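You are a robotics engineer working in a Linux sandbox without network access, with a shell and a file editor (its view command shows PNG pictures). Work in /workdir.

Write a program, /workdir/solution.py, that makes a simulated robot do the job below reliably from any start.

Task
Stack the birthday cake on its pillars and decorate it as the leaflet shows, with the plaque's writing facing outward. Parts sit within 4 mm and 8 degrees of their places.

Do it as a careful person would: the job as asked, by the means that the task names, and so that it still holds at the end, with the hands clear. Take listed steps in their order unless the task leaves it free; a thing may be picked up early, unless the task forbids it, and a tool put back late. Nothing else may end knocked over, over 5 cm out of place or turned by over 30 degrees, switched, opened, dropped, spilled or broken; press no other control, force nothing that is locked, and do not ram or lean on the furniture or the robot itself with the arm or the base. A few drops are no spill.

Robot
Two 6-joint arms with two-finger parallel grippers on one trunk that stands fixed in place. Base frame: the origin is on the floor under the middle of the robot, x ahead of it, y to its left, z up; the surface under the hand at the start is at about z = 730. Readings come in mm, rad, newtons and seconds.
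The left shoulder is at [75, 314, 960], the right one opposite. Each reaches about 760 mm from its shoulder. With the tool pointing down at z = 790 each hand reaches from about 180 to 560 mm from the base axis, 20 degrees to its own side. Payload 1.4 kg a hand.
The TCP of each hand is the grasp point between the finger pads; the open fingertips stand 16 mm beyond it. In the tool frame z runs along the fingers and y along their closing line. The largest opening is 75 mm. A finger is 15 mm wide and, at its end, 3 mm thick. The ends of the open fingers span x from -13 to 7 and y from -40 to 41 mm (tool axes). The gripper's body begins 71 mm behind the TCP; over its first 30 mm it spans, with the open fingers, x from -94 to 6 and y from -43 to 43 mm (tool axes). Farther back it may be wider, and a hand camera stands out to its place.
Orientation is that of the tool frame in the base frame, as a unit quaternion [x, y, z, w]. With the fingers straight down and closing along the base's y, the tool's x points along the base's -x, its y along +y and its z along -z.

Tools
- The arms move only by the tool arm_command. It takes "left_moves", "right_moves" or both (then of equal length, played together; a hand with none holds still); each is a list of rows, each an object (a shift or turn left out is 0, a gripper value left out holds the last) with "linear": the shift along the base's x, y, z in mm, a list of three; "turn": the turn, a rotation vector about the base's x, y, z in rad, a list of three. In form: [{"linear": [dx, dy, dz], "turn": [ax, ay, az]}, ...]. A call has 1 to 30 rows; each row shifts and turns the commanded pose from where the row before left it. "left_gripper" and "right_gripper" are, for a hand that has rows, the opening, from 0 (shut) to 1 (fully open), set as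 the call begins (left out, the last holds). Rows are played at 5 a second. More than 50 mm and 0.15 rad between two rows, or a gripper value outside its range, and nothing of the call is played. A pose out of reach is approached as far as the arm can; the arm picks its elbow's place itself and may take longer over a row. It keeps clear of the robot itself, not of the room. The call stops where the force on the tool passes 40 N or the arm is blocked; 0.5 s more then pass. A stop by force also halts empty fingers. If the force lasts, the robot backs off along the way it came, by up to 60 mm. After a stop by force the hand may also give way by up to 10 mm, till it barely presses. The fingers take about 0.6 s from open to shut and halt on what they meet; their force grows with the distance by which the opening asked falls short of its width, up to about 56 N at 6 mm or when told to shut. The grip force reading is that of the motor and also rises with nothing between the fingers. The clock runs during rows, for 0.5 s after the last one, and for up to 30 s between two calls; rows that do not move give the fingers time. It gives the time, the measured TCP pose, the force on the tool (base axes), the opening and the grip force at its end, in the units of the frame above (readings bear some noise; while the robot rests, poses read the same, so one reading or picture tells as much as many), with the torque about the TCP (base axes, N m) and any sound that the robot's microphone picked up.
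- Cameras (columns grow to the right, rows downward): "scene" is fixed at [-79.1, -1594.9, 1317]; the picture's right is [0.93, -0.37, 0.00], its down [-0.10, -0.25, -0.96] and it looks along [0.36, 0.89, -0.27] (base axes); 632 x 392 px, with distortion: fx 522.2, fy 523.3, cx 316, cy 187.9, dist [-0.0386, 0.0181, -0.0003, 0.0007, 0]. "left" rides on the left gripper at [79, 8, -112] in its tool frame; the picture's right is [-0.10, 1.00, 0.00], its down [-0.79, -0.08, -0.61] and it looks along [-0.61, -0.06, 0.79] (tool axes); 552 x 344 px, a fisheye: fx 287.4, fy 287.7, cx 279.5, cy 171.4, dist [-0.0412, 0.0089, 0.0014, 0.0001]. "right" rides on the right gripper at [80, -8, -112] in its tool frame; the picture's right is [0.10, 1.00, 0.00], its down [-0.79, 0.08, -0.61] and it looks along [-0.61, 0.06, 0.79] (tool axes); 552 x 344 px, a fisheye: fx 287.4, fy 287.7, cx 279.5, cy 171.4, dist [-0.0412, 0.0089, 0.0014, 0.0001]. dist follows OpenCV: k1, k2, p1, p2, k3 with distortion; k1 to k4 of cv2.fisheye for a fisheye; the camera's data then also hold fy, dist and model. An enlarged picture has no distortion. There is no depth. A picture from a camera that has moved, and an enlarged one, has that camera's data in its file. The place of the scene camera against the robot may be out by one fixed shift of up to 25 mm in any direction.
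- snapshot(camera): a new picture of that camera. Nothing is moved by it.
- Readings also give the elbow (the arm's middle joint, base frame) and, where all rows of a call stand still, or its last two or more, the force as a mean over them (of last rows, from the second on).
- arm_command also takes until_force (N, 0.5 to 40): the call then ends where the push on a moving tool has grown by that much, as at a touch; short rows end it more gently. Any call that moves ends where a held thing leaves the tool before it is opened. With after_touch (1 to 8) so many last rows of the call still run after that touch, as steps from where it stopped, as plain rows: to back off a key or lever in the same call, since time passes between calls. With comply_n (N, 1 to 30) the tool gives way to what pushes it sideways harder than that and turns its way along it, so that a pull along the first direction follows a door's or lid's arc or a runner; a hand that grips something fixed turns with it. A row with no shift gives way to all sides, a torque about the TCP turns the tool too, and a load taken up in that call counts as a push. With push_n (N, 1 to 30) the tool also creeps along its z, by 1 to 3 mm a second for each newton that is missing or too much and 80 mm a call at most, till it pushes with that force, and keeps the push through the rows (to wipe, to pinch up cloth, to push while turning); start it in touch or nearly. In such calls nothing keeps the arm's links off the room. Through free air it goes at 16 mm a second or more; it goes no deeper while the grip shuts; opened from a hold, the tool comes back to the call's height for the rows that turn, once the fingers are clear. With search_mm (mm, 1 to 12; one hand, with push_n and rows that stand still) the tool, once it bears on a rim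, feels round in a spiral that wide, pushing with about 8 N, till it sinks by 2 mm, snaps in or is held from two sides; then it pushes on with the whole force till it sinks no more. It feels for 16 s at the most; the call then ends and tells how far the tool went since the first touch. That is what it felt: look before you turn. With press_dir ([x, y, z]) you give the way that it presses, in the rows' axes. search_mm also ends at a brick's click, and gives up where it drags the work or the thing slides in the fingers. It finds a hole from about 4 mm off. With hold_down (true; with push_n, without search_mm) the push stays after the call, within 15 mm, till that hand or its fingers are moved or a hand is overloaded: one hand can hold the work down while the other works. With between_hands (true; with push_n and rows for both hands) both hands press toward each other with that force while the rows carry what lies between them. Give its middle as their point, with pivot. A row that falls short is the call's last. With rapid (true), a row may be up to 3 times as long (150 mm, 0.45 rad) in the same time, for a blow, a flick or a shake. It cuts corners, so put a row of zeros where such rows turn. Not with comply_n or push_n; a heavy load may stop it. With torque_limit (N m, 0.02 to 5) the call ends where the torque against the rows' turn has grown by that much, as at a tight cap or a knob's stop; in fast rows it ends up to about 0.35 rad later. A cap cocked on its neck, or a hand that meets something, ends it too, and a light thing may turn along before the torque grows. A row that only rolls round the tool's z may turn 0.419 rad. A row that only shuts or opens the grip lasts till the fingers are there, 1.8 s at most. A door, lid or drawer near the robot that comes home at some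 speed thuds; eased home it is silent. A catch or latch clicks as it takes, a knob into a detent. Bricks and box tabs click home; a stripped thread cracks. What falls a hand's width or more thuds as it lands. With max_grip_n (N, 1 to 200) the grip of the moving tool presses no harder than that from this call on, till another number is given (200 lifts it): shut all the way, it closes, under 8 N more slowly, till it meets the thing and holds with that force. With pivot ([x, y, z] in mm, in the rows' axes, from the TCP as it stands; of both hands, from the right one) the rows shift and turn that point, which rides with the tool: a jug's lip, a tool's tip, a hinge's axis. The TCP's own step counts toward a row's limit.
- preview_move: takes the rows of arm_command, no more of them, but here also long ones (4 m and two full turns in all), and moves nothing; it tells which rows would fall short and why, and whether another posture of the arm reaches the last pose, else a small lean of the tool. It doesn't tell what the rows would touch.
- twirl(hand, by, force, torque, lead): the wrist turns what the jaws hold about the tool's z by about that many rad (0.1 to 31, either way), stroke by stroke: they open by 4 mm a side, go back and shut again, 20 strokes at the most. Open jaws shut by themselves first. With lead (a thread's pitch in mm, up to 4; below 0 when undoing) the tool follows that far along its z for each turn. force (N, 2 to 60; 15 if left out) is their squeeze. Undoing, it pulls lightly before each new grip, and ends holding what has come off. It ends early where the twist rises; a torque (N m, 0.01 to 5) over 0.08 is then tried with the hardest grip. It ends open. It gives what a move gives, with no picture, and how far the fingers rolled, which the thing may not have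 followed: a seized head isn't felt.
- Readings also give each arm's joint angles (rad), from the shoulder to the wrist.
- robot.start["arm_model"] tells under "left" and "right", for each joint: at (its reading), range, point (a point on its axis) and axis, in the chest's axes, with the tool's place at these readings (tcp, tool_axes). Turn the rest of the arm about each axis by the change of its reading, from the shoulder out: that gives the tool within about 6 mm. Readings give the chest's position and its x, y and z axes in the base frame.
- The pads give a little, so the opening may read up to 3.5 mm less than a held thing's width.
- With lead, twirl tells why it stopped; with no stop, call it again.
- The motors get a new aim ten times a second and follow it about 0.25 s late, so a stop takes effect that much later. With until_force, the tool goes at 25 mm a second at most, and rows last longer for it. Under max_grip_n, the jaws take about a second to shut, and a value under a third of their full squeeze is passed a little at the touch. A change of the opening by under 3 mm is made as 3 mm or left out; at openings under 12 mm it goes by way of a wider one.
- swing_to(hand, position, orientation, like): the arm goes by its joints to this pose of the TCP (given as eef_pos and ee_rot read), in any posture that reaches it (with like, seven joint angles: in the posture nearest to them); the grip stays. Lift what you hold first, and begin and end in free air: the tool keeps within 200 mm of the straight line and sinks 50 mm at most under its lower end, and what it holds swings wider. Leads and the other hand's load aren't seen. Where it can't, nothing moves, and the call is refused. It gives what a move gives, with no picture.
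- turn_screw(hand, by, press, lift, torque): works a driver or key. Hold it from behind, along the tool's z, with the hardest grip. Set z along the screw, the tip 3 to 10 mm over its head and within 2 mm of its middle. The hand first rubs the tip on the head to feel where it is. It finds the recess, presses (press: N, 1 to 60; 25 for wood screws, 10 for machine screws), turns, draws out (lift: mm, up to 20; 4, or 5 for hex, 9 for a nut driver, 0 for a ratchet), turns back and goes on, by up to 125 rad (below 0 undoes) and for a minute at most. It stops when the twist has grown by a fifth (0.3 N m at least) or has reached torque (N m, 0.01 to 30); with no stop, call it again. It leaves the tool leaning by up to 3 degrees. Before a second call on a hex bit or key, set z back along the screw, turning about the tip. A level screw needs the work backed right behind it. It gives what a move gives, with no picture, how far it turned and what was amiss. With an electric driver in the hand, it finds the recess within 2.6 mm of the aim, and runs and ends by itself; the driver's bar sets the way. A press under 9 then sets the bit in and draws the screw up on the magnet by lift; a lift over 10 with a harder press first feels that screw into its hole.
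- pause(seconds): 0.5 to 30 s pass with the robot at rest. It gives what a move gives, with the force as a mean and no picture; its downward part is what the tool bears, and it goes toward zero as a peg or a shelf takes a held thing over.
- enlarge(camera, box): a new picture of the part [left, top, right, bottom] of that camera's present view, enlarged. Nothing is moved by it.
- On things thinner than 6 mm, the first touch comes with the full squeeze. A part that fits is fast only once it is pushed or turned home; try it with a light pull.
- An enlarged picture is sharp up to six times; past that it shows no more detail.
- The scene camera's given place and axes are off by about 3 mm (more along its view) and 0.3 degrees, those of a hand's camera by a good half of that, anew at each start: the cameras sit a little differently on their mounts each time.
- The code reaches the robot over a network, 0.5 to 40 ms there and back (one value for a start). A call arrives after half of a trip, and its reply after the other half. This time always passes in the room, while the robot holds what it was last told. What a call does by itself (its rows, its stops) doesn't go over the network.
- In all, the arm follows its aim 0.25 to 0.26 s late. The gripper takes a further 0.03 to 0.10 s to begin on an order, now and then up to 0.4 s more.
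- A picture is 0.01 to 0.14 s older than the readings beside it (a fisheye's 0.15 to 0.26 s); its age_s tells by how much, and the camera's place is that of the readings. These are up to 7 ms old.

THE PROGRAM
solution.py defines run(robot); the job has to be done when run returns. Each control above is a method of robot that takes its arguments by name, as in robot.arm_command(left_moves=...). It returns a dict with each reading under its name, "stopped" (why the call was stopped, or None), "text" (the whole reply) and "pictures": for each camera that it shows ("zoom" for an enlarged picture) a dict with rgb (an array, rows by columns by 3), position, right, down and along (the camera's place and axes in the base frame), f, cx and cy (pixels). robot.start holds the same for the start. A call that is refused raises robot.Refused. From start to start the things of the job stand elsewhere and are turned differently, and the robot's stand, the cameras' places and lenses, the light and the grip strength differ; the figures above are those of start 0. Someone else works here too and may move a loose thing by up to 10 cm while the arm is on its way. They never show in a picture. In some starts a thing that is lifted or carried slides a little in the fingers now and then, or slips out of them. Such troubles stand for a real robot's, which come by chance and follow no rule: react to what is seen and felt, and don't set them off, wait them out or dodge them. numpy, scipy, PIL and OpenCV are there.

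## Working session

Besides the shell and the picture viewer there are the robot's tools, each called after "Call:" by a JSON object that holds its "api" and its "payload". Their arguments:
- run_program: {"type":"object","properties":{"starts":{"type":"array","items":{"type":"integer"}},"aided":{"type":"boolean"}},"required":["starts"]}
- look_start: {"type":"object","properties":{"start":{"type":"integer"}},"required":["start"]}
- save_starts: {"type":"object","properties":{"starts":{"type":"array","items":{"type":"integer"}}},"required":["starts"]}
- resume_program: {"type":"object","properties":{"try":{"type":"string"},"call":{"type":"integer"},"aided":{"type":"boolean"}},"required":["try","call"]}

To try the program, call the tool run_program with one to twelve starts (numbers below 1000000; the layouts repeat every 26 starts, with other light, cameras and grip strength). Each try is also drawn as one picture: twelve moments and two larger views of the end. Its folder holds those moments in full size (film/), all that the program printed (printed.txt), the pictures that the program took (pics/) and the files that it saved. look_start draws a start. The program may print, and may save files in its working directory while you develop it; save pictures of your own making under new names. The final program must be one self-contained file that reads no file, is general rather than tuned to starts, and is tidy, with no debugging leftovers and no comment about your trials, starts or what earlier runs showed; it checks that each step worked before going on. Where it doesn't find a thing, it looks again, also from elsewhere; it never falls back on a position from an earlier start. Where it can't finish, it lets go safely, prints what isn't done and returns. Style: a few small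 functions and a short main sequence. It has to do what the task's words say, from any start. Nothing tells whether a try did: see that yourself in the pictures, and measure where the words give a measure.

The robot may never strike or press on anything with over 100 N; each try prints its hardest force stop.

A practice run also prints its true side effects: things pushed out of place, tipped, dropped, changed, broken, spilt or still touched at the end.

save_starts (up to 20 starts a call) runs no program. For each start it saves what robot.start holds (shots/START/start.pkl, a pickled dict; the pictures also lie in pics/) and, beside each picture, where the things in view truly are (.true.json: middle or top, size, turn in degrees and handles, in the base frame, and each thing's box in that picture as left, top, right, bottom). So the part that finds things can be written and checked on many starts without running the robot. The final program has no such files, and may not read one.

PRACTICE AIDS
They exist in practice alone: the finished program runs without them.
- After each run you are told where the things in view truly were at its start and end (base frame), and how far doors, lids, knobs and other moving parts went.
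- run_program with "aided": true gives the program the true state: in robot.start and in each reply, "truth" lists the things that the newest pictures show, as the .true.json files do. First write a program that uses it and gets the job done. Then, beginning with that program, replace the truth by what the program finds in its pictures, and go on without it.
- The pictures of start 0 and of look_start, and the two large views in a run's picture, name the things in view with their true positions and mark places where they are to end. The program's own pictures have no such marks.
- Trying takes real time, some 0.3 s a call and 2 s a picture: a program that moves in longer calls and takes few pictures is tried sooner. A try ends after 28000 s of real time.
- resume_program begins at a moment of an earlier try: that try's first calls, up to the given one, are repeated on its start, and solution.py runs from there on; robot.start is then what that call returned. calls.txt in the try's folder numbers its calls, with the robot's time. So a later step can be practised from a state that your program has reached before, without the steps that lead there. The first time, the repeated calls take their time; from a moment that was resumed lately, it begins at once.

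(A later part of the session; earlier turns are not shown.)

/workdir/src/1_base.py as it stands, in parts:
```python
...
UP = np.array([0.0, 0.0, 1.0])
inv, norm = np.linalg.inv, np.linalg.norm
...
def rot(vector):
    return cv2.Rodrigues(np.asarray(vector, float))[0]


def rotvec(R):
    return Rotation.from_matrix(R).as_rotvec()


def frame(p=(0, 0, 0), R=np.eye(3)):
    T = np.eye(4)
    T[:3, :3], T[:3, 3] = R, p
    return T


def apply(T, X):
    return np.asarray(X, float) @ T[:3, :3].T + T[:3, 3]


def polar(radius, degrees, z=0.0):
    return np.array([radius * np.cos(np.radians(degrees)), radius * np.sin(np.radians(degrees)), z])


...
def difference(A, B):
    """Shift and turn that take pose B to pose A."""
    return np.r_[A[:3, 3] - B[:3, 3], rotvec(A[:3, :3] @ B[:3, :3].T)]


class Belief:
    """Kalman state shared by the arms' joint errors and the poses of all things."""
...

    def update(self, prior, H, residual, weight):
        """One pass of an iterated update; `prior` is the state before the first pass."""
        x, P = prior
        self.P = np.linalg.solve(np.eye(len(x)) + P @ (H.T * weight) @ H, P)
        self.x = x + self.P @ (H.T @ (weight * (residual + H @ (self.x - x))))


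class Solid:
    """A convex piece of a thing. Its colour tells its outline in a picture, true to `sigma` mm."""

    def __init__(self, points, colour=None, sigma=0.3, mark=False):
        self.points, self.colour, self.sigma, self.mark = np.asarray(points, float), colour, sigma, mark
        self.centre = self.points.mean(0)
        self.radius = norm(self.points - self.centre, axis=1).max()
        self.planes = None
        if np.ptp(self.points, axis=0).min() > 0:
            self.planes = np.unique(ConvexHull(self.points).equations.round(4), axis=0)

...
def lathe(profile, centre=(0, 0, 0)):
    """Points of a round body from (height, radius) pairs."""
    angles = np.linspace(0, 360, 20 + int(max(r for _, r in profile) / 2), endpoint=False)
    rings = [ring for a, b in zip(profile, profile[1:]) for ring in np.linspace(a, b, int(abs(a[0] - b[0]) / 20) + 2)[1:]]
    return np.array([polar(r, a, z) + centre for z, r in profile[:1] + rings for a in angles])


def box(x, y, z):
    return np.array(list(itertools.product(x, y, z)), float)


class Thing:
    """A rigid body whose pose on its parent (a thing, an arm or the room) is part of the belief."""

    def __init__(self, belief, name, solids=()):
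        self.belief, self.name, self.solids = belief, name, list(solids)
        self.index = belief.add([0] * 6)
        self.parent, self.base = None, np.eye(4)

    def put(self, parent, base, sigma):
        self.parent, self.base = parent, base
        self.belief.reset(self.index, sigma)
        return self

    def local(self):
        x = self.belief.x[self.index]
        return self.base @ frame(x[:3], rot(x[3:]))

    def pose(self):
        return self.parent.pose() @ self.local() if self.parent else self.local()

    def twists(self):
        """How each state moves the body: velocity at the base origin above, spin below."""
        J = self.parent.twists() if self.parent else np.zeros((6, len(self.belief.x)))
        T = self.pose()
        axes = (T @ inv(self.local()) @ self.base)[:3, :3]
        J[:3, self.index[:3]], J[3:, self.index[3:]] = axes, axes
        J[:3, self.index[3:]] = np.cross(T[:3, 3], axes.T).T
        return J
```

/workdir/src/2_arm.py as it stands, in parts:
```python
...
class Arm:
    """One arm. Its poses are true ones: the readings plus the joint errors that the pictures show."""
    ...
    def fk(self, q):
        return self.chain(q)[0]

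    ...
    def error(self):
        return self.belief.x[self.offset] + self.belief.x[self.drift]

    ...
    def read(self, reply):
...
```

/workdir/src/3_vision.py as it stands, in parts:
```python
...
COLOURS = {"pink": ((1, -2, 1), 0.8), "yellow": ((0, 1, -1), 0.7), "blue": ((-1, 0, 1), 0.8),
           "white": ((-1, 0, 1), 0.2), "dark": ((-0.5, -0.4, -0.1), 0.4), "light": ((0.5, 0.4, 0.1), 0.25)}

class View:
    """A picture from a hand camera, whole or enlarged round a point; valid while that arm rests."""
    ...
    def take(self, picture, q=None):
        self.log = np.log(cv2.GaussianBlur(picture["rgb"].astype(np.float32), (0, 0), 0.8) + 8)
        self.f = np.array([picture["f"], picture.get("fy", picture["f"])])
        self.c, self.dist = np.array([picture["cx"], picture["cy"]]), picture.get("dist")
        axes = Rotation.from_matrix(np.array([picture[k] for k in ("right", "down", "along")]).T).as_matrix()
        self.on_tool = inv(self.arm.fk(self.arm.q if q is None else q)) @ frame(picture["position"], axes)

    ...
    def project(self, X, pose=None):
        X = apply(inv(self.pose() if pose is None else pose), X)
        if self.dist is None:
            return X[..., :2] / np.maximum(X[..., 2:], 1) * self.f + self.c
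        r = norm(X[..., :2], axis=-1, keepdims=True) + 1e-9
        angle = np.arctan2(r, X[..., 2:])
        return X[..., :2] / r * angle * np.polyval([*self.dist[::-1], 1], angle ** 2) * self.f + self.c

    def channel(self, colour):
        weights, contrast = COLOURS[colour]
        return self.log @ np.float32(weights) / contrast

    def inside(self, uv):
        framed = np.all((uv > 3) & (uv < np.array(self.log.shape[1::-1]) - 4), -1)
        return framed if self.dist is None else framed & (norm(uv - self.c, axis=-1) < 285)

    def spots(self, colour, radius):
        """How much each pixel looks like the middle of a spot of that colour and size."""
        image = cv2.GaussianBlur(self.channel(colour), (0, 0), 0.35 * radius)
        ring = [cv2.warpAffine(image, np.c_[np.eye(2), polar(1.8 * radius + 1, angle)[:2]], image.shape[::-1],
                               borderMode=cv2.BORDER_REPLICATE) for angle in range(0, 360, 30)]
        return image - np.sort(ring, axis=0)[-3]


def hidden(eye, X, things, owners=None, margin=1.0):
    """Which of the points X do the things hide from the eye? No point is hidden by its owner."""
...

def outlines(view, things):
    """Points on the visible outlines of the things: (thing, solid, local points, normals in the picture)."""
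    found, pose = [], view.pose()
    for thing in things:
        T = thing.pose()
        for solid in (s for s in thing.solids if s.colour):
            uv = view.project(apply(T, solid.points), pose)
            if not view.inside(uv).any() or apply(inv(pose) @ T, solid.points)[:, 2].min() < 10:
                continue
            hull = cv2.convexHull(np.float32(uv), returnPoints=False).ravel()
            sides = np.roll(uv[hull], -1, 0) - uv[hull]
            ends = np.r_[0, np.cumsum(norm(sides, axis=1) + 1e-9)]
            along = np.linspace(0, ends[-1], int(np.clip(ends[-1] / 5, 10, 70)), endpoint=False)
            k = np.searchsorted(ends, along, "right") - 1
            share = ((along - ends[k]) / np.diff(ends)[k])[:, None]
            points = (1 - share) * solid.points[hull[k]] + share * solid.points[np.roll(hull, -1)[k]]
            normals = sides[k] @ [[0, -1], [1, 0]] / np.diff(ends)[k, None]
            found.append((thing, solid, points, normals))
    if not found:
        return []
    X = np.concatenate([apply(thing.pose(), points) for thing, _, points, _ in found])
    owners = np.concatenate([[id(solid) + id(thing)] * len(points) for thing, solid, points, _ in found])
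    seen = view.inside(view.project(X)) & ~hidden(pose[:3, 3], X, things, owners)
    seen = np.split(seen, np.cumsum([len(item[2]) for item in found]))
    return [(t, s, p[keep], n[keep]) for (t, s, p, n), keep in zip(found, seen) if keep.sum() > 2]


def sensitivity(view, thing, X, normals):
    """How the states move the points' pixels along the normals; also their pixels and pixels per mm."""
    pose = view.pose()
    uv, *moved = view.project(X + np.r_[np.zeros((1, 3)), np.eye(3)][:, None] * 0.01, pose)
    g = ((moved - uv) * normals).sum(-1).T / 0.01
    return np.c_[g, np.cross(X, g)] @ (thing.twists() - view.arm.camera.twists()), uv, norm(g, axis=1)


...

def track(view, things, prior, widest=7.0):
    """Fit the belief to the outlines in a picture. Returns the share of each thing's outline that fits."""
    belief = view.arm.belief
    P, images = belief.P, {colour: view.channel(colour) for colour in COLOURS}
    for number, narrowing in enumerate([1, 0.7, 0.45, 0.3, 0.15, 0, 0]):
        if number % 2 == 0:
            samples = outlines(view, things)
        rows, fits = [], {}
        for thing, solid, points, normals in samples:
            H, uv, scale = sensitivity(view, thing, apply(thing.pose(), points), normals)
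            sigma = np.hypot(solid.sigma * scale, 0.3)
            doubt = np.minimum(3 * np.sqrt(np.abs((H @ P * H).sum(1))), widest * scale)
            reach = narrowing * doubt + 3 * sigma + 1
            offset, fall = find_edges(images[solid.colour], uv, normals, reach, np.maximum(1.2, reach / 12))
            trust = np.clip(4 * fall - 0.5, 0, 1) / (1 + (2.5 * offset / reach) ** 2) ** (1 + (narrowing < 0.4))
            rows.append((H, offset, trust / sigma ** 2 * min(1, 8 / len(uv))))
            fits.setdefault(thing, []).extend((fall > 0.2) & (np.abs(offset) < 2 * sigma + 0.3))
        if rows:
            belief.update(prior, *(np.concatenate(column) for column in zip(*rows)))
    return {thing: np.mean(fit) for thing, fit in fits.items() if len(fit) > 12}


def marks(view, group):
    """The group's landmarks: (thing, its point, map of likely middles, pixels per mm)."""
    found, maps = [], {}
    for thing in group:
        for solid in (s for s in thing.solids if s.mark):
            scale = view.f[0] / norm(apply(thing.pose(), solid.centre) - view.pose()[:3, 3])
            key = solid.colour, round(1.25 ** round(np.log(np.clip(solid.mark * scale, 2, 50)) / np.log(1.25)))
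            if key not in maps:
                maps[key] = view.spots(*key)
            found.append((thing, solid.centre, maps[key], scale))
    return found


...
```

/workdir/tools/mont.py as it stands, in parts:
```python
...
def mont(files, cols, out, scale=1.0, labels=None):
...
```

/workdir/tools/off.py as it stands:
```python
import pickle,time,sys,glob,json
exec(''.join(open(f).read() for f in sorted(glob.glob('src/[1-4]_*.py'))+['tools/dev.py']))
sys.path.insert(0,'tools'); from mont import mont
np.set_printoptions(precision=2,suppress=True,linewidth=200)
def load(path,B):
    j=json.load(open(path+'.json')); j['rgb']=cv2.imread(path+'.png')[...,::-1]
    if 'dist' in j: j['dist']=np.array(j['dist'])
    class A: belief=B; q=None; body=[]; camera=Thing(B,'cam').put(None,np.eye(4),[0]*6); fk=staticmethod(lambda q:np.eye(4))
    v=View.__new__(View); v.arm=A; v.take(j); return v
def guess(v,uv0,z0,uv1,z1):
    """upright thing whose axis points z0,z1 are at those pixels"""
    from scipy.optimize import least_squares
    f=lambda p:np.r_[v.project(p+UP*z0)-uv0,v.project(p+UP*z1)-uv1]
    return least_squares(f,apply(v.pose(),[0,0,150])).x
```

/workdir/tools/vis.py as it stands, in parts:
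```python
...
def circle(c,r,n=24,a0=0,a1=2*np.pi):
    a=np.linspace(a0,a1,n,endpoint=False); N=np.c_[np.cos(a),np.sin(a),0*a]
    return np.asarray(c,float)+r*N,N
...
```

```bash
cd /workdir
python3 - <<'EOF'
import pickle,sys,numpy as np,cv2
sys.path.insert(0,'tools'); from mont import mont
ims=[];lab=[]
for s in (26,27,31,34):
    d=pickle.load(open(f'runs/014_start{s}/shots.pkl','rb'))
    for sh in d['shots']:
        if sh['tag']=='cake' and sh['side']=='left': continue
        ims.append(np.clip(sh['picture']['rgb'][...,::-1]*1.3,0,255).astype(np.uint8)); lab.append(f"{s} {sh['tag']}")
        if s==26: print(sh['tag'],[ (t['name'],t['centre'],t['size'],t['yaw'],t['foot_top_z']) for t in sh['truth'] if not any(k in t['name'] for k in ('rose','candle','crown','tier'))])
mont(ims,4,'view/m1.png',0.8,lab)
EOF
```

```text
tray []
cake []
tier []
block []
```

View /workdir/view/m1.png

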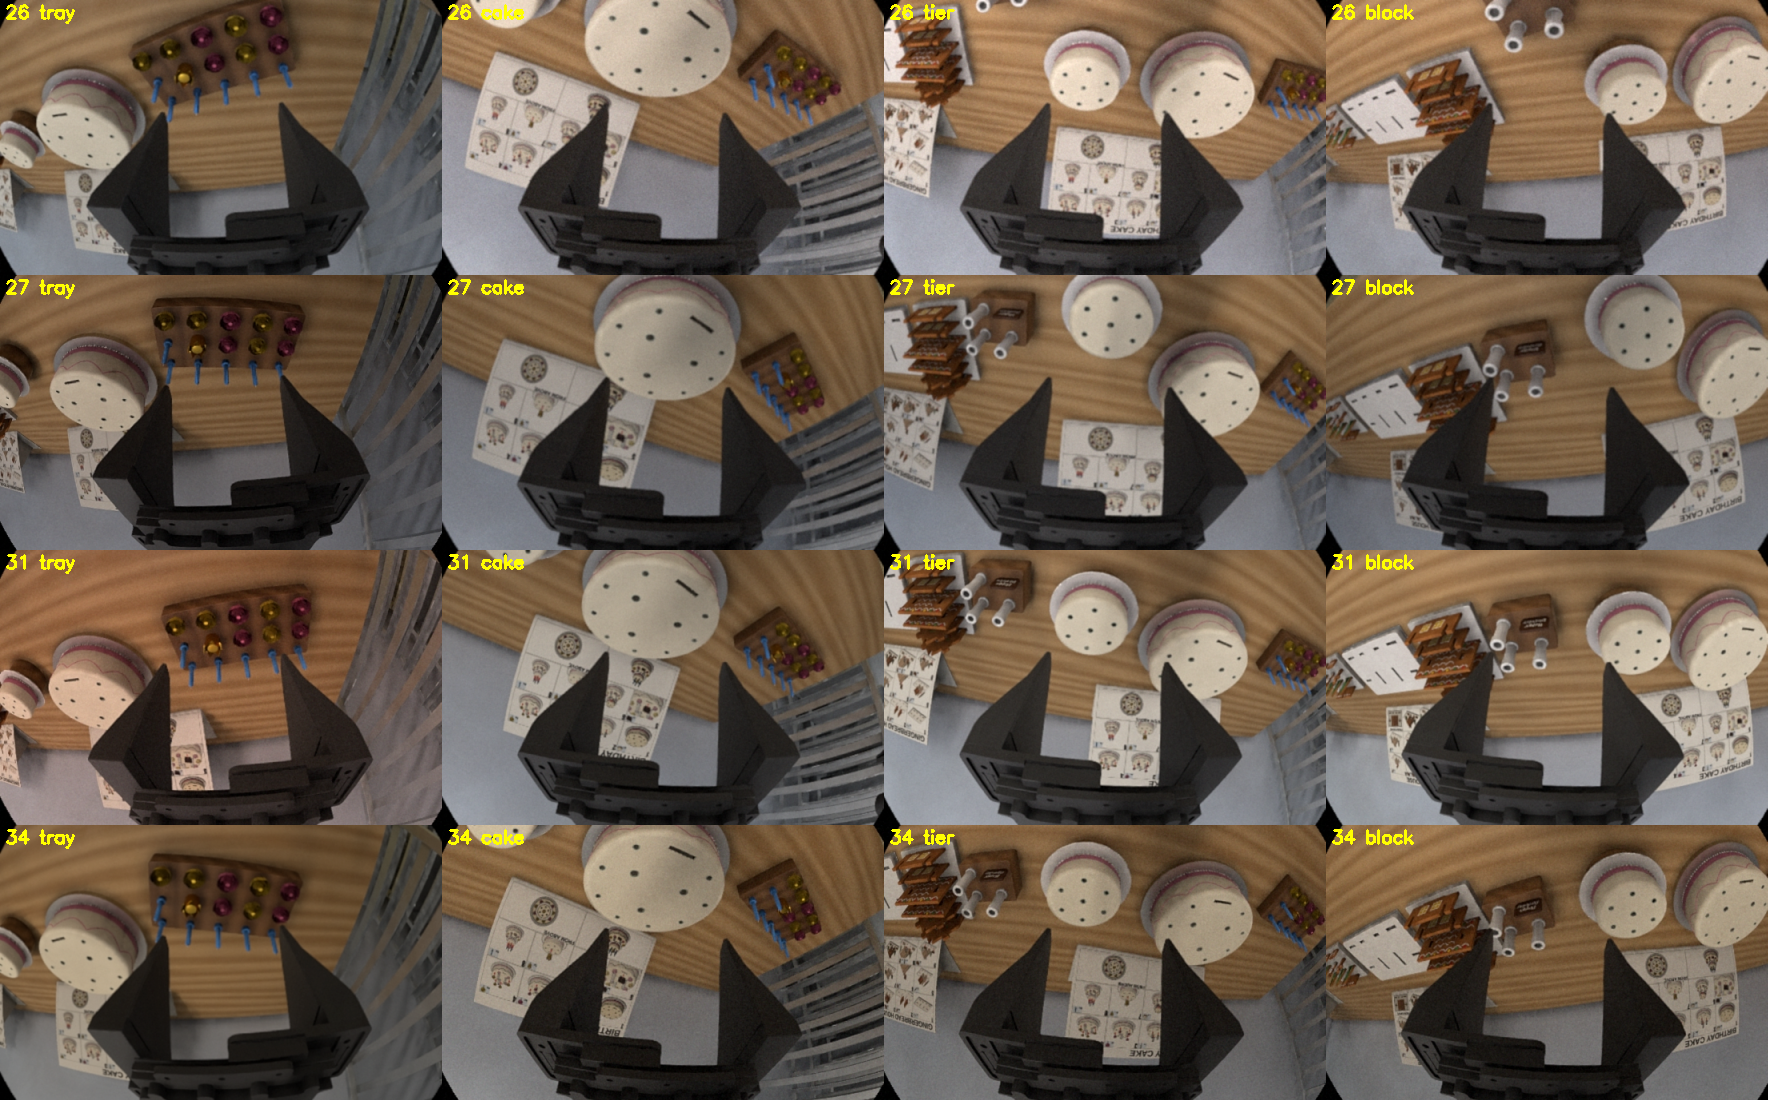

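```bash
cd /workdir && python3 - <<'EOF'
import re
s=open('src/1_base.py').read()
s=s.replace('''    def __init__(self, points, colour=None, sigma=0.3, mark=False):
        self.points, self.colour, self.sigma, self.mark = np.asarray(points, float), colour, sigma, mark
''','''    def __init__(self, points, colour=None, sigma=0.3):
        self.points, self.colour, self.sigma = np.asarray(points, float), colour, sigma
''')
s=s.replace('''    """A rigid body whose pose on its parent (a thing, an arm or the room) is part of the belief."""

    def __init__(self, belief, name, solids=()):
        self.belief, self.name, self.solids = belief, name, list(solids)
''','''    """A rigid body whose pose on its parent (a thing, an arm or the room) is part of the belief.

    Its marks (point, colour, radius) are the spots by which it is found in a picture.
    """

    def __init__(self, belief, name, solids=(), marks=()):
        self.belief, self.name, self.solids, self.marks = belief, name, list(solids), list(marks)
''')
s=s.replace('''    def update(self, prior, H''','''    def save(self):
        return self.x.copy(), self.P.copy()

    def restore(self, state):
        self.x, self.P = state[0].copy(), state[1].copy()

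    def update(self, prior, H''')
open('src/1_base.py','w').write(s)

s=open('src/3_vision.py').read()
s=s.replace('"white": ((-1, 0, 1), 0.2)','"white": ((-1.075, -0.06, 0.985), 0.2)')
s=s.replace('''def outlines(view, things):''','''def outlines(view, things, obstacles):''').replace("~hidden(pose[:3, 3], X, things, owners)","~hidden(pose[:3, 3], X, obstacles, owners)")
s=s.replace("def track(view, things, prior, widest=7.0):","def track(view, things, obstacles, prior, widest=7.0):").replace("samples = outlines(view, things)","samples = outlines(view, things, obstacles)")
a=s.index("def marks(view, group)")
s=s[:a]+'''def landmarks(view, group):
    """The group's marks in a picture: (thing, its point, map of likely middles, pixels per mm)."""
    found, maps = [], {}
    for thing in group:
        for point, colour, radius in thing.marks:
            scale = view.f[0] / norm(apply(thing.pose(), point) - view.pose()[:3, 3])
            key = colour, 1.25 ** round(np.log(np.clip(radius * scale, 2, 50)) / np.log(1.25))
            if key not in maps:
                maps[key] = view.spots(*key)
            found.append((thing, point, maps[key], scale))
    return found


def search(view, marks, middle, span, swing):
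    """Try the marks at all shifts and turns about the middle; yields the likeliest motions."""
    grid = np.arange(-span, span + 1, 5.0)
    shifts, turns = box(grid, grid, [0]), [rot(UP * angle) for angle in np.arange(-swing, swing + 0.01, 0.07)]
    score = 0
    for thing, point, spots, scale in marks:
        spots = ndimage.maximum_filter(np.clip(spots, 0, 0.5), int(8 * scale) | 1)
        spots = cv2.GaussianBlur(spots, (0, 0), 2.5 * scale)
        X = middle + np.array([R @ (apply(thing.pose(), point) - middle) for R in turns])
        uv = view.project(X[:, None] + shifts)
        score += view.inside(uv) * ndimage.map_coordinates(spots, uv.transpose(2, 0, 1)[::-1], order=1)
    for _ in range(5):
        turn, shift = np.unravel_index(score.argmax(), score.shape)
        yield frame(middle + shifts[shift], turns[turn]) @ frame(-middle)
        score[max(turn - 3, 0):turn + 4, norm(shifts - shifts[shift], axis=1) < 15] = 0


def align(view, marks, prior, motion):
    """Fit the belief coarsely to the marks, first seeking them where the motion takes them.

    Returns the share of the marks that were met.
    """
    for reach in (12, 10, 8, 5, 4):
        rows, met = [], 0
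        for thing, point, spots, scale in marks:
            X = apply(thing.pose(), point)
            H, uv, _ = sensitivity(view, thing, np.array([X, X]), np.eye(2))
            X, size = apply(motion, X), int(reach * scale) + 2
            guess = view.project(X)
            if view.inside(guess) and not hidden(view.pose()[:3, 3], X[None], view.arm.body)[0]:
                patch = cv2.getRectSubPix(spots, (2 * size + 1,) * 2, guess)
                offset = np.array(np.unravel_index(patch.argmax(), patch.shape))[::-1] - size
                if patch.max() > 0.1 and norm(offset) < size - 0.5:
                    met += 1
                    rows.append((H, guess + offset - uv[0], np.full(2, 1 / (0.5 + scale ** 2 + 0.1 * offset @ offset))))
        if rows:
            view.arm.belief.update(prior, *(np.concatenate(column) for column in zip(*rows)))
        motion = np.eye(4)
    return met / len(marks)
'''
open('src/3_vision.py','w').write(s)
EOF
cat > src/4_models.py <<'EOF'


# ---------------------------------------------------------------- the things
# A tier's frame lies in the middle of its top; a part's frame is where it meets the surface that it stands in.

TABLE = 730.0
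PILLAR_SEATS = [polar(50, angle) for angle in (0, 120, -120)]
ROSE_SEATS = {"pink": [polar(94, angle) for angle in (-60, 60, -140, 140)],
              "yellow": [polar(94, angle) for angle in (-20, 20, -100, 100)]}
PLAQUE_SEAT = polar(92, 180)
CANDLE_SEATS = [polar(42, angle) for angle in (-60, 0, -120, 60, 180, 120)]
PILLAR_HEIGHT, PLATE_TOP, PLATE_BOTTOM = 63.0, -55.5, -59.0


def holes(seats, bore, rim):
    """Outlines and marks of chamfered holes in the icing."""
    return ([Solid(lathe([(z, radius)], seat), colour, 0.25) for seat in seats
             for z, radius, colour in ((0, rim, "white"), (-1, bore, "dark"))], [(seat, "dark", rim - 0.5) for seat in seats])


def large_tier():
    roses, pillars = holes(ROSE_SEATS["pink"] + ROSE_SEATS["yellow"], 3.5, 4.7), holes(PILLAR_SEATS, 5.4, 6.5)
    body = [Solid(lathe([(0, 111), (-2, 116), (-7, 118), (-55, 118)]), "white", 1.0),
            Solid(lathe([(-55, 119), (-78, 123)])), Solid(lathe([(-78, 140), (-90, 140)])),
            Solid(box([-3.5, 3.5], [-20.75, 20.75], [0]) + PLAQUE_SEAT, "dark", 0.25)]
    return body + roses[0] + pillars[0], roses[1] + pillars[1]


def small_tier():
    candles, centre = holes(CANDLE_SEATS, 2.8, 4.0), holes([np.zeros(3)], 3.5, 4.7)
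    body = [Solid(lathe([(0, 56.6), (-2, 61), (-6, 62.6), (-35, 62.6)]), "white", 1.0),
            Solid(lathe([(-35, 63), (PLATE_TOP, 67)])), Solid(lathe([(PLATE_TOP, 84), (PLATE_BOTTOM, 84)]), "white", 0.5),
            *(Solid(lathe([(-74, 3), (-71, 6), (PLATE_BOTTOM, 6)], seat), "white") for seat in PILLAR_SEATS)]
    return body + candles[0] + centre[0], candles[1] + centre[1]


def pin(length, radius):
    return Solid(lathe([(-length, 0.4 * radius), (0.8 * radius - length, radius), (0, radius)]), "white", 0.25)


def pillar():
    profiles = [(0, 12.5), (4, 12.5), (5, 11.5)], [(5, 10.5), (47, 10.5)], [(47, 12.5), (61.5, 12.5), (63, 11)]
    socket = Solid(lathe([(PILLAR_HEIGHT, 7)]), "dark")
    return ([pin(42, 5), *(Solid(lathe(profile), "white") for profile in profiles), socket],
            [(UP * PILLAR_HEIGHT, "dark", 5.5), (UP * 55, "white", 14)])


def plaque():
    corners = [np.r_[x, (polar(6, angle)[:2] + [20, 11]) * [sy, sz] + [0, 17]]
               for x in (-2.5, 2.5) for sy in (-1, 1) for sz in (-1, 1) for angle in range(0, 91, 30)]
    return [Solid(box([-2.5, 2.5], [-19.5, 19.5], [-12, 0]), "dark"), Solid(corners, "dark")], []


def rose(colour):
    head = lathe([(0, 8), (3, 13), (9, 16.5), (16, 16.5), (21, 9)])
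    return [pin(23, 3), Solid(head, colour, 0.9), Solid(lathe([(21.5, 3.2)]), "light", 0.2)], [(UP * 12, colour, 14)]


def crown():
    return ([pin(23, 3), Solid(lathe([(0, 14), (22, 14)]), "yellow"), Solid(lathe([(22, 14), (32, 15.5)]))],
            [(UP * 14, "yellow", 14)])


def candle():
    return ([pin(19, 2.3), Solid(lathe([(0, 7.5), (9, 7.5)]), "blue"), Solid(lathe([(9, 4), (50, 4), (55, 0.8)]), "blue"),
             Solid(lathe([(55, 0.6), (60, 0.6)]))], [(UP * 5, "blue", 6)])
EOF
cat > tools/replay.py <<'EOF'
exec(open('tools/off.py').read())
class Stub:
    def __init__(s,start): s.start=start
    def swing_to(s,**k): return s.start
def mkview(arm,sh):
    r={f'{arm.side}_joint angles':np.insert(sh['q'],2,0),f'{arm.side}_eef_pos':arm.fk(sh['q'])[:3,3],f'{arm.side}_ee_rot':Rotation.from_matrix(arm.fk(sh['q'])[:3,:3]).as_quat(),f'{arm.side}_gripper_width':sh['width'],f'{arm.side}_wrist_force':np.zeros(3)}
    arm.read(r); v=View.__new__(View); v.arm=arm; v.take(sh['picture']); return v
EOF
cat > tools/dev.py <<'EOF'
def overlay(view, things, obstacles, scale=1):
    im = np.clip(np.exp(view.log) - 8, 0, 255)
    im = np.ascontiguousarray(np.clip(im[..., ::-1] * min(2.0, 215 / np.percentile(im, 99)), 0, 255).astype(np.uint8))
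    if scale != 1: im = cv2.resize(im, None, fx=scale, fy=scale, interpolation=cv2.INTER_CUBIC)
    px = lambda uv: np.int32(np.round(((uv + 0.5) * scale - 0.5) * 16))
    for t, s, p, n in outlines(view, things, obstacles):
        for uv in view.project(apply(t.pose(), p)): cv2.circle(im, tuple(px(uv)), 10, (0, 255, 0), -1, cv2.LINE_AA, 4)
    return im
EOF
cat > /tmp/t4.py <<'EOF'
exec(open('tools/replay.py').read())
ims=[];labs=[]
for s in map(int,sys.argv[1:]):
    d=pickle.load(open(f'runs/014_start{s}/shots.pkl','rb')); B=Belief(); A={k:Arm(Stub(d['start']),k,B) for k in ('left','right')}
    cake=Thing(B,'cake',*large_tier()).put(None,frame([610,-10,820]),[60,60,0.3,0,0,0.15])
    tier=Thing(B,'tier',*small_tier()).put(None,frame([520,-270,844]),[60,60,0.5,0,0,0.15])
    tray=Thing(B,'tray').put(None,frame([510,290,762]),[60,60,0.5,0,0,0.3]); block=Thing(B,'block').put(None,frame([500,-450,779]),[80,60,0.5,0,0,0.3])
    S=[.3,.3,.2,.008,.008,0.01]; P,Y=rose('pink'),rose('yellow'); C=candle()
    dec=[Thing(B,'d',*m).put(tray,frame([51.3*(i-1),52*(2-j),-0.5]),S) for i,row in enumerate([[P,Y,P,Y,Y],[P,Y,P,crown(),C],[C]*5]) for j,m in enumerate(row)]
    pil=[Thing(B,'p',*pillar()).put(block,frame(p),S) for p in ((-28,-30,0),(28,30,0),(28,-30,0))]+[Thing(B,'q',*plaque()).put(block,frame([-28,30,2]),S)]
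    G={'cake':(cake,[cake],0.28),'tier':(tier,[tier],0.28),'tray':(tray,dec,0.63),'block':(block,pil,0.63)}
    stand=Thing(B,'stand',[Solid(lathe([(-59,62),(-114,62)]))]).put(tier,np.eye(4),[0]*6)
    tray.solids=[Solid(box([-76,76],[-130,130],[0,-32]))]; block.solids=[Solid(box([-56,56],[-58,58],[0,-50]))]
    out=''
    for sh in d['shots']:
        arm=A[sh['side']]; v=mkview(arm,sh); root,group,swing=G[sh['tag']]; t0=time.time()
        prior=B.save(); mk=landmarks(v,group); res=[]; obst=[root]+[g for g in group if g is not root]+arm.body+[stand]
        for M in search(v,mk,root.pose()[:3,3],150,swing):
            B.restore(prior); m=align(v,mk,prior,M); f=track(v,group,obst,prior) if m>0.4 else {}
            res.append((m,np.mean(list(f.values()) or [0]),B.save()))
            B.restore(prior)
        best=max(res,key=lambda r:r[0]+r[1]); B.restore(best[2])
        print(s,sh['tag'],sh['side'],' '.join(f'{r[0]:.2f}/{r[1]:.2f}' for r in res),root.pose()[:2,3].round(),np.degrees(rotvec(root.pose()[:3,:3])[2]).round(),f'{time.time()-t0:.1f}s')
        ims.append(overlay(v,group,obst,1.5)[:330,130:700]); labs.append(f"{s} {sh['tag']}")
    tr={t['name']:t for t in d['start']['truth']}
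    print('   end',cake.pose()[:2,3].round(),tr['large cake tier']['centre'][:2],tier.pose()[:2,3].round(),tr['small cake tier']['centre'][:2],(B.x[A['left'].offset]*1000).round(),(B.x[A['right'].offset]*1000).round())
mont([i for i,l in zip(ims,labs)][:15],3,'view/m1.png',1,labs[:15])
EOF
python3 /tmp/t4.py 27 31 34
```

```text
27 tray left 1.00/0.84 1.00/0.84 1.00/0.84 1.00/0.84 0.40/0.00 [518. 294.] -10.0 4.3s
27 cake left 1.00/0.81 0.45/0.12 0.18/0.00 0.45/0.21 0.36/0.00 [620. -25.] -1.0 2.1s
27 cake right 1.00/0.81 0.18/0.00 0.18/0.00 0.09/0.00 0.09/0.00 [593. -64.] -6.0 1.7s
27 tier right 0.00/0.00 0.14/0.00 0.14/0.00 0.00/0.00 0.57/0.31 [ 473. -314.] -2.0 1.0s
27 block right 0.83/0.54 0.67/0.15 0.83/0.14 0.50/0.23 0.50/0.07 [ 455. -524.] -5.0 2.0s
   end [592. -65.] [588.0, -30.0] [ 473. -314.] [442.0, -281.0] [ 66.  22. -62. -26.   3.  -7.] [-75.  12.  18.  48.  12. -24.]
31 tray left 1.00/0.86 1.00/0.87 1.00/0.86 1.00/0.87 0.20/0.00 [506. 322.] 4.0 5.0s
31 cake left 1.00/0.68 0.36/0.00 0.27/0.00 0.55/0.13 0.27/0.00 [606. -31.] -5.0 2.7s
31 cake right 1.00/0.87 0.27/0.00 0.27/0.00 0.18/0.00 0.36/0.00 [604. -35.] -6.0 2.3s
31 tier right 1.00/0.89 0.71/0.37 0.71/0.36 0.71/0.36 0.57/0.35 [ 535. -297.] -1.0 2.9s
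31 block right 1.00/0.54 0.33/0.00 0.67/0.22 0.50/0.22 0.50/0.17 [ 508. -495.] -1.0 2.5s
   end [604. -36.] [603.0, -34.0] [ 535. -297.] [535.0, -290.0] [  6.  32. -42.  27.  27. -39.] [  1.  -4.   9.   1.   7. -29.]
34 tray left 1.00/0.80 1.00/0.80 1.00/0.80 1.00/0.80 0.20/0.00 [485. 286.] -15.0 4.5s
34 cake left 1.00/0.77 0.27/0.00 0.27/0.00 0.45/0.17 0.27/0.00 [586. -30.] 3.0 2.7s
34 cake right 1.00/0.82 0.36/0.00 0.18/0.00 0.27/0.00 0.09/0.00 [592. -23.] 4.0 2.2s
34 tier right 1.00/0.87 0.86/0.38 0.71/0.36 0.71/0.22 0.71/0.38 [ 531. -299.] 2.0 2.2s
34 block right 0.50/0.18 0.67/0.60 0.50/0.17 0.17/0.00 0.50/0.16 [ 537. -501.] 3.0 1.8s
   end [592. -23.] [590.0, -30.0] [ 531. -299.] [526.0, -300.0] [-14.  18. -35.  44.  19.  35.] [ -7.   4.   8. -12. -31.  12.]
```

View /workdir/view/m1.png

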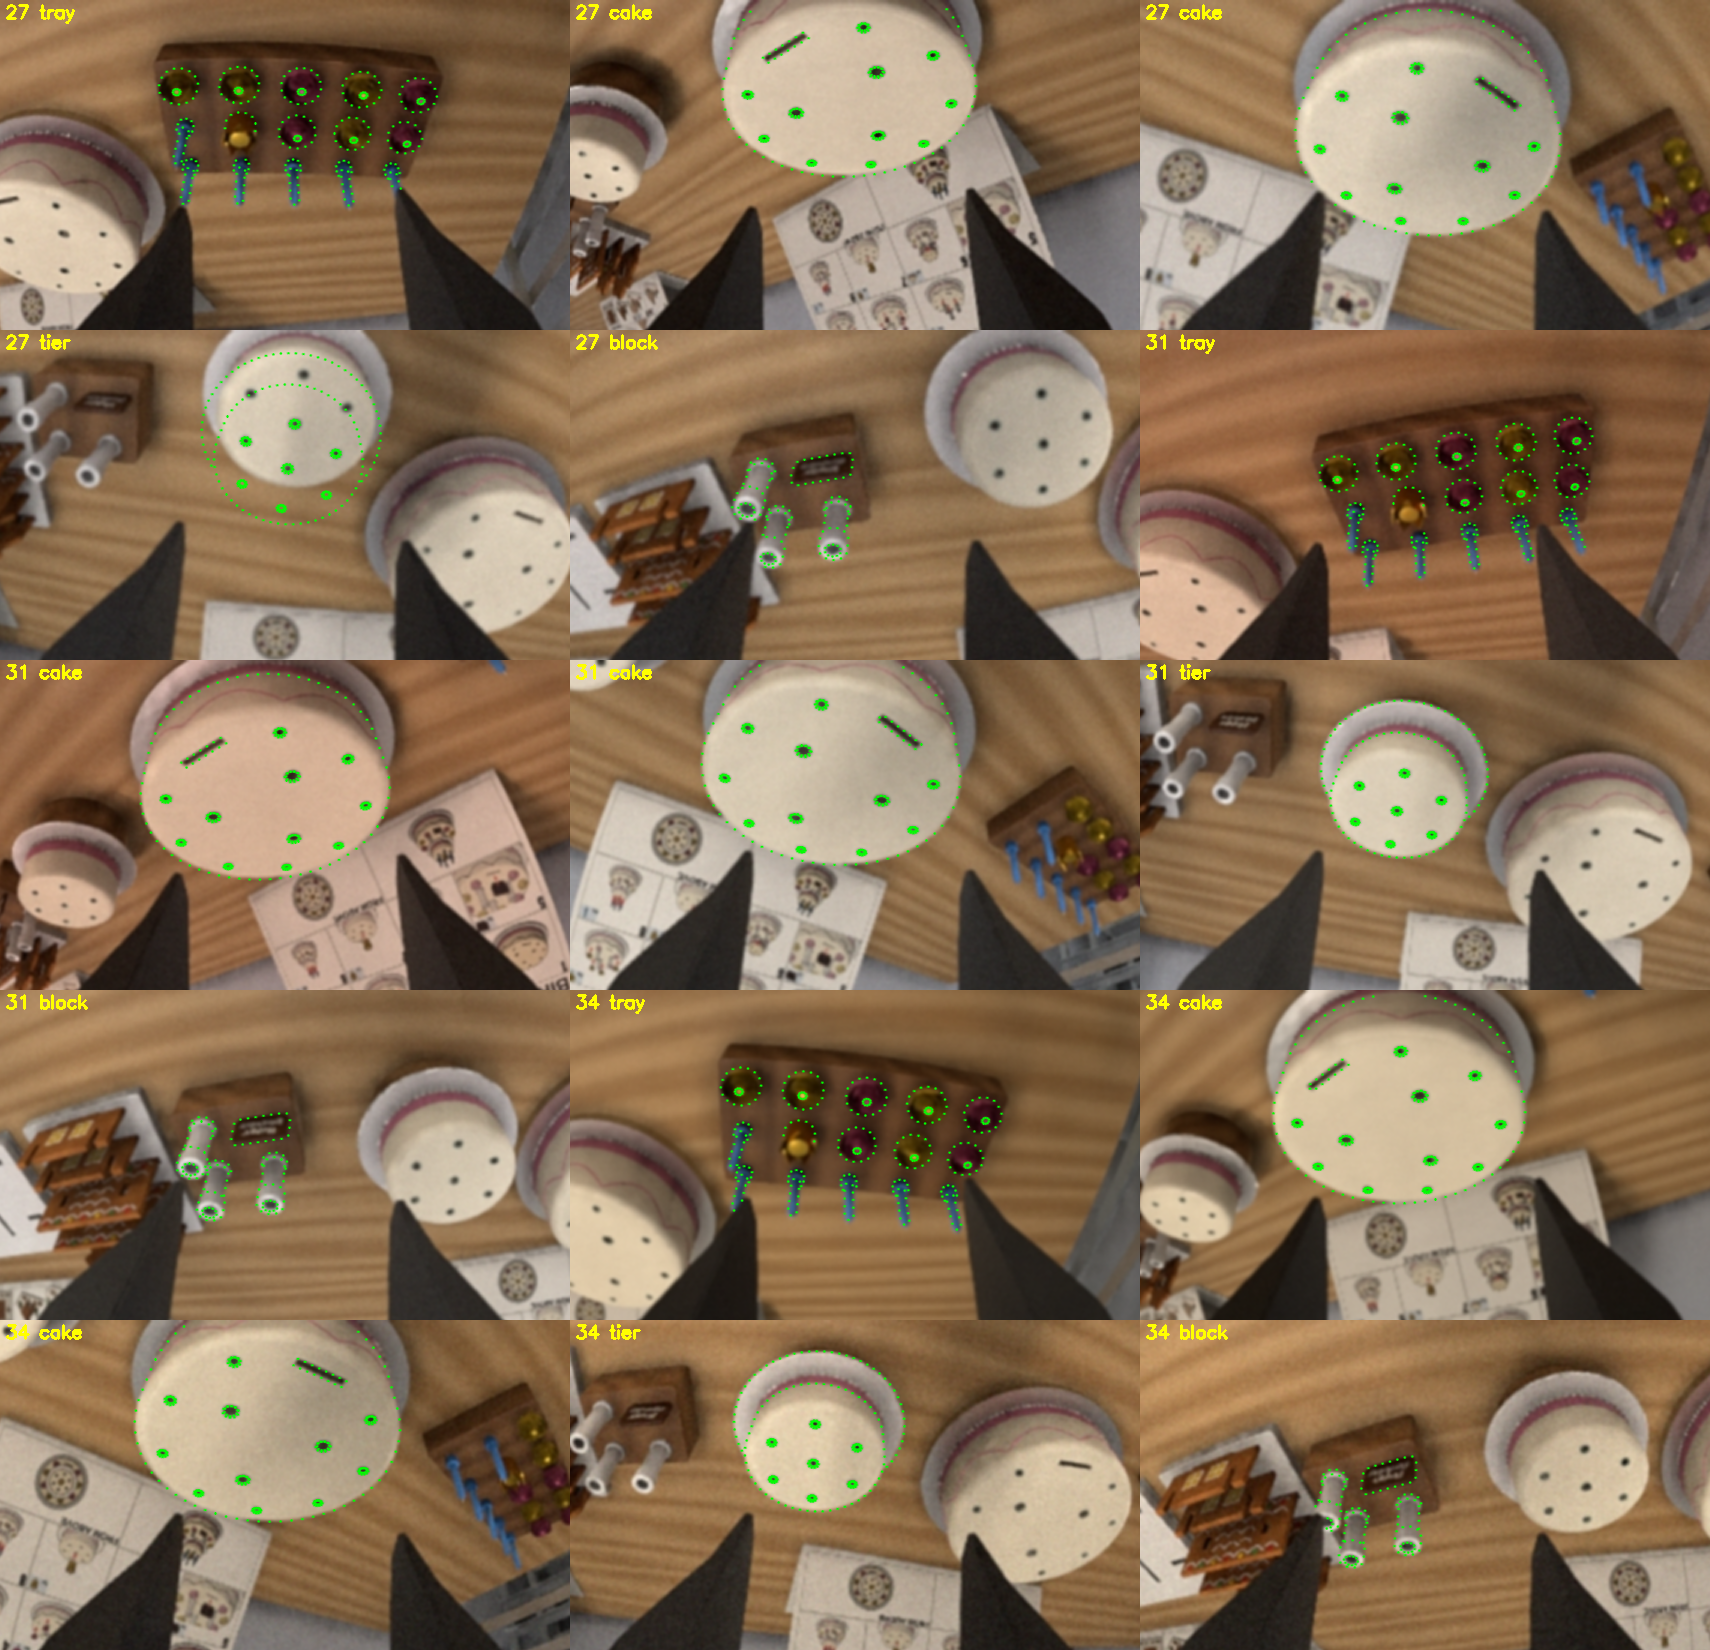

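```bash
cd /workdir && cat > /tmp/t5.py <<'EOF'
exec(open('tools/replay.py').read())
for s in map(int,sys.argv[1:]):
    d=pickle.load(open(f'runs/014_start{s}/shots.pkl','rb')); T=d['start']['truth']; tr={t['name']:t for t in T}
    pinks=[t for t in T if t['name'].startswith('pink')]
    for sh in d['shots']:
        if sh['tag']=='block': continue
        B=Belief(); arm=Arm(Stub(d['start']),sh['side'],B)
        P=lambda t,z:frame([*t['centre'][:2],z],rot(UP*np.radians(t['yaw']+90)))
        S0=[.3,.3,.3,0,0,0.005]
        cake=Thing(B,'cake',*large_tier()).put(None,P(tr['large cake tier'],820),S0)
        tier=Thing(B,'tier',*small_tier()).put(None,P(tr['small cake tier'],844),S0)
        cr=P(tr['gold crown'],762); tray=Thing(B,'tray').put(None,cr@frame([0,52,0]),S0)
        S=[.3,.3,.2,.008,.008,0.01]; Pk,Y=rose('pink'),rose('yellow'); C=candle()
        dec=[Thing(B,'d',*m).put(tray,frame([51.3*(i-1),52*(2-j),-0.5]),S) for i,row in enumerate([[Pk,Y,Pk,Y,Y],[Pk,Y,Pk,crown(),C],[C]*5]) for j,m in enumerate(row)]
        G={'cake':(cake,[cake],0.14),'tier':(tier,[tier],0.14),'tray':(tray,dec,0.14)}
        v=mkview(arm,sh); root,group,swing=G[sh['tag']]
        prior=B.save(); mk=landmarks(v,group); res=[]; obst=group+arm.body; c0=v.pose()
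        for M in search(v,mk,root.pose()[:3,3],70,swing):
            B.restore(prior); m=align(v,mk,prior,M); f=track(v,group,obst,prior) if m>0.8 else {}
            res.append((m,np.mean(list(f.values()) or [0]),B.save()))
            B.restore(prior)
            if m>0.9: break
        best=max(res,key=lambda r:r[0]+r[1]); B.restore(best[2]); e=arm.error()*1000; dd=difference(v.pose(),c0)
        print(s,sh['tag'],sh['side'][0],len(res),f'{best[0]:.2f}/{best[1]:.2f}','err',e.round(),'sum234',e[1:4].sum().round(),'cam',dd[:3].round(),np.degrees(dd[3:]).round(1),'mount',B.x[arm.camera.index][:3].round(1))
EOF
python3 /tmp/t5.py 27 31 34 26
```

```text
27 tray l 1 1.00/0.76 err [ 15. -21. -27.  -2.  -0. -24.] sum234 -50.0 cam [ 2. -0.  9.] [ 0.3 -2.9 -2.2] mount [-0.1  0.1 -0.2]
27 cake l 3 1.00/0.81 err [ 26. -76.  78. -80.   5.   1.] sum234 -78.0 cam [-10.  -4.   3.] [-2.1 -4.1 -1.3] mount [ 3.3 -0.2  0.7]
27 cake r 1 1.00/0.82 err [-20.  54. -46.  66.  15. -21.] sum234 74.0 cam [ 7. -8. -2.] [-3.1  3.2 -0.3] mount [-2.2 -0.2 -0.7]
27 tier r 1 1.00/0.81 err [ 5. 38. -1. 28. 16.  8.] sum234 65.0 cam [ 3.  2. -5.] [-1.   3.7 -0.3] mount [-0.5  0.1 -0.3]
31 tray l 1 1.00/0.76 err [ 14.  50. -59.  38.  28. -27.] sum234 30.0 cam [10.  2.  5.] [ 2.   1.7 -2. ] mount [-1.2  0.1 -0.7]
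31 cake l 1 1.00/0.68 err [  9.   7.   1.  -6.  35. -32.] sum234 1.0 cam [ 3.  1. -2.] [ 2.3 -1.2 -1.3] mount [0.  0.  0.1]
31 cake r 1 1.00/0.87 err [  4.  -2.   3.   6.   8. -37.] sum234 6.0 cam [ 1. -4.  1.] [-1.3 -0.3  2. ] mount [ 0.  -0.1 -0. ]
31 tier r 1 1.00/0.91 err [  8.  -5.  11.  -5.  -3. -40.] sum234 1.0 cam [-1. -3. -1.] [-0.4  0.   2.7] mount [ 0.2 -0.2  0.2]
34 tray l 1 1.00/0.72 err [  1.  52. -69.  50.  16.  38.] sum234 33.0 cam [ 9. -5.  7.] [0.5 1.9 2.3] mount [-1.4 -0.3 -0.8]
34 cake l 1 1.00/0.78 err [ -8.   7. -11.  16.  13.  32.] sum234 12.0 cam [-1. -0.  1.] [0.3 0.6 2.4] mount [-0.5 -0.1 -0.2]
34 cake r 1 1.00/0.82 err [-12. -12.  27. -11. -26.  20.] sum234 4.0 cam [-3. -1. -3.] [ 1.5  1.  -1.1] mount [ 0.8 -0.   0.2]
34 tier r 1 1.00/0.88 err [-15. -14.  30. -20. -41.   8.] sum234 -4.0 cam [-2. -0. -4.] [ 2.4 -0.1 -0.7] mount [ 0.7 -0.1  0.5]
26 tray l 1 1.00/0.74 err [  2.  40. -52.  27.  18. -17.] sum234 15.0 cam [9. 3. 4.] [ 1.3  0.9 -0.8] mount [-1.   0.1 -0.5]
26 cake l 1 1.00/0.87 err [  8. -14.  18. -19.  32. -10.] sum234 -15.0 cam [-1.  1. -0.] [ 1.2 -1.7 -0.2] mount [ 0.8 -0.1  0.2]
26 cake r 1 1.00/0.85 err [ -1.  -6.   5. -10.  -9. -20.] sum234 -12.0 cam [ 1. -2.  0.] [ 0.3 -0.6  1.2] mount [ 0.3 -0.1  0.1]
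26 tier r 1 1.00/0.90 err [ -1. -19.  39. -42. -19. -32.] sum234 -23.0 cam [-0. -3. -7.] [ 0.7 -1.3  2. ] mount [ 1.  -0.2  0.7]
```

```bash
cd /workdir && python3 - <<'EOF'
s=open('src/3_vision.py').read()
s=s.replace('''        return image - np.sort(ring, axis=0)[-3]
''','''        spots = image - np.sort(ring, axis=0)[-3]
        for thing in self.arm.body[:2]:
            for solid in thing.solids:
                uv = self.project(apply(thing.pose(), solid.points))
                cv2.fillConvexPoly(spots, cv2.convexHull(np.int32(np.clip(uv, -9999, 9999))), 0)
        return spots
''')
s=s.replace("if view.inside(guess) and not hidden(view.pose()[:3, 3], X[None], view.arm.body)[0]:","if view.inside(guess):")
s=s.replace("for thing in self.arm.body[:2]:","for thing in self.arm.body:").replace("for solid in thing.solids:\n                uv = self","for solid in thing.solids[:1 if thing.name == \"palm\" else 2]:\n                uv = self")
s=s.replace("""            for solid in thing.solids[:1 if thing.name == "palm" else 2]:""","            for solid in thing.solids:").replace("for thing in self.arm.body:","for thing in self.arm.body[:2]:")
open('src/3_vision.py','w').write(s)
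s=open('src/4_models.py').read()
s=s.replace('[(UP * PILLAR_HEIGHT, "dark", 5.5), (UP * 55, "white", 14)]','[(UP * PILLAR_HEIGHT, "dark", 5.5)]')
open('src/4_models.py','w').write(s)
EOF
sed -i 's/51.3\*/50.7*/' /tmp/t4.py /tmp/t5.py; sed -i 's/^            B.restore(prior)$/            B.restore(prior)\n            if m>0.9 and res[-1][1]>0.5: break/' /tmp/t4.py; (python3 /tmp/t4.py 26 27 28 29 30 31 > /tmp/o1 &  python3 /tmp/t4.py 32 33 34 35 36 37 > /tmp/o2; wait); cat /tmp/o1 /tmp/o2 | grep -v -E "(tray|cake|tier) (left|right) 1.00/0.[6-9]. \["
```

```text
26 block right 0.33/0.00 0.33/0.00 1.00/0.16 0.33/0.00 0.67/0.21 [ 451. -563.] 2.0 5.1s
   end [574. -40.] [571.0, -36.0] [ 561. -306.] [558.0, -297.0] [  0.  30. -49.  25.  15. -35.] [ -6.  -7.  17. -21.  -6.  -5.]
27 tier right 0.00/0.00 0.14/0.00 0.14/0.00 0.14/0.00 0.57/0.31 [ 473. -314.] -1.0 2.1s
27 block right 1.00/0.54 [ 454. -524.] -6.0 1.3s
   end [593. -65.] [588.0, -30.0] [ 473. -314.] [442.0, -281.0] [ 68.  29. -74. -16.   5.  -5.] [-76.  14.  14.  52.  13. -26.]
28 block right 1.00/0.68 [ 542. -436.] -14.0 1.1s
   end [592. -11.] [587.0, -20.0] [ 559. -262.] [552.0, -265.0] [-39.  48. -60.  78.  -5.  17.] [  4.   1.  -1. -24. -25.  28.]
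29 tray left 0.93/0.75 [525. 278.] -1.0 2.8s
29 block right 0.00/0.00 0.67/0.13 0.33/0.00 1.00/0.15 0.67/0.18 [ 466. -557.] 10.0 3.5s
   end [619. -29.] [610.0, -39.0] [ 578. -290.] [564.0, -293.0] [-30.  31. -65.  79.   5. -20.] [ 14.  -9.  15. -49. -18. -47.]
30 block right 0.67/0.22 0.67/0.10 1.00/0.18 0.67/0.06 0.67/0.16 [ 480. -323.] -27.0 7.5s
   end [616. -46.] [604.0, -46.0] [ 563. -308.] [551.0, -301.0] [-18.  54. -81.  32.  -7. -39.] [  7.   3.  -5. -46.  31.  63.]
31 block right 1.00/0.11 1.00/0.24 1.00/0.27 1.00/0.52 [ 508. -496.] -1.0 1.1s
   end [604. -36.] [603.0, -34.0] [ 535. -298.] [535.0, -290.0] [  5.  40. -55.  38.  26. -42.] [  2.  -3.   7.   2.   9. -26.]
32 cake right 0.55/0.24 1.00/0.82 [614. -50.] -4.0 2.7s
32 block right 0.00/0.00 0.00/0.00 0.67/0.12 0.67/0.17 0.67/0.07 [ 407. -581.] 26.0 1.3s
   end [614. -50.] [617.0, -34.0] [ 489. -314.] [500.0, -295.0] [ 27.  29. -50.  30.  11.  12.] [-42.  12.  16.  41.  -4.  -6.]
33 block right 0.33/0.00 1.00/0.18 0.67/0.15 1.00/0.19 1.00/0.16 [ 413. -583.] 16.0 3.8s
   end [556. -38.] [566.0, -34.0] [ 538. -305.] [550.0, -293.0] [ -2.  41. -49.  66.  -5. -82.] [-5. -2. 14. 45. 24. 46.]
34 block right 0.67/0.15 0.67/0.17 1.00/0.16 0.67/0.11 1.00/0.21 [ 450. -557.] 16.0 6.3s
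   end [592. -24.] [590.0, -30.0] [ 531. -299.] [526.0, -300.0] [-10.  22. -43.  52.  22.  39.] [ -7.   1.  18. -14. -30.  11.]
35 block right 1.00/0.52 [ 447. -491.] -14.0 0.6s
   end [585. -39.] [591.0, -44.0] [ 531. -290.] [535.0, -290.0] [  6.  33. -42.  84.  38. -36.] [ -8.  -3.  20.   7. -10.  42.]
36 block right 0.00/0.00 0.67/0.18 0.67/0.14 0.67/0.09 0.67/0.23 [ 481. -559.] -16.0 5.3s
   end [581. -32.] [582.0, -37.0] [ 600. -294.] [597.0, -290.0] [-12.  48. -59.  67.  41. -20.] [ 8. -2.  7. -3.  6. 35.]
37 block right 1.00/0.66 [ 434. -503.] -17.0 0.5s
   end [575. -50.] [569.0, -39.0] [ 526. -308.] [525.0, -292.0] [-19.  52. -69.  40. -15.  60.] [-17.  -0.   1.  -0.  11.  12.]
```

```bash
cd /workdir && cat > /tmp/t6.py <<'EOF'
exec(open('tools/replay.py').read())
ims=[]
for s,tag in ((27,'tier'),(34,'block'),(30,'block')):
    d=pickle.load(open(f'runs/014_start{s}/shots.pkl','rb')); sh=[x for x in d['shots'] if x['tag']==tag][0]
    B=Belief(); arm=Arm(Stub(d['start']),sh['side'],B); v=mkview(arm,sh)
    g=lambda a,k=255:cv2.cvtColor(np.clip(a*k,0,255).astype(np.uint8),cv2.COLOR_GRAY2BGR)
    w=v.channel('white')
    ims+=[sh['picture']['rgb'][...,::-1],g(v.spots('dark',3.5),400),g(w-np.median(w[:150]),60)]
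mont(ims,3,'view/m1.png',1)
EOF
python3 /tmp/t6.py
```

```text
(no output)
```

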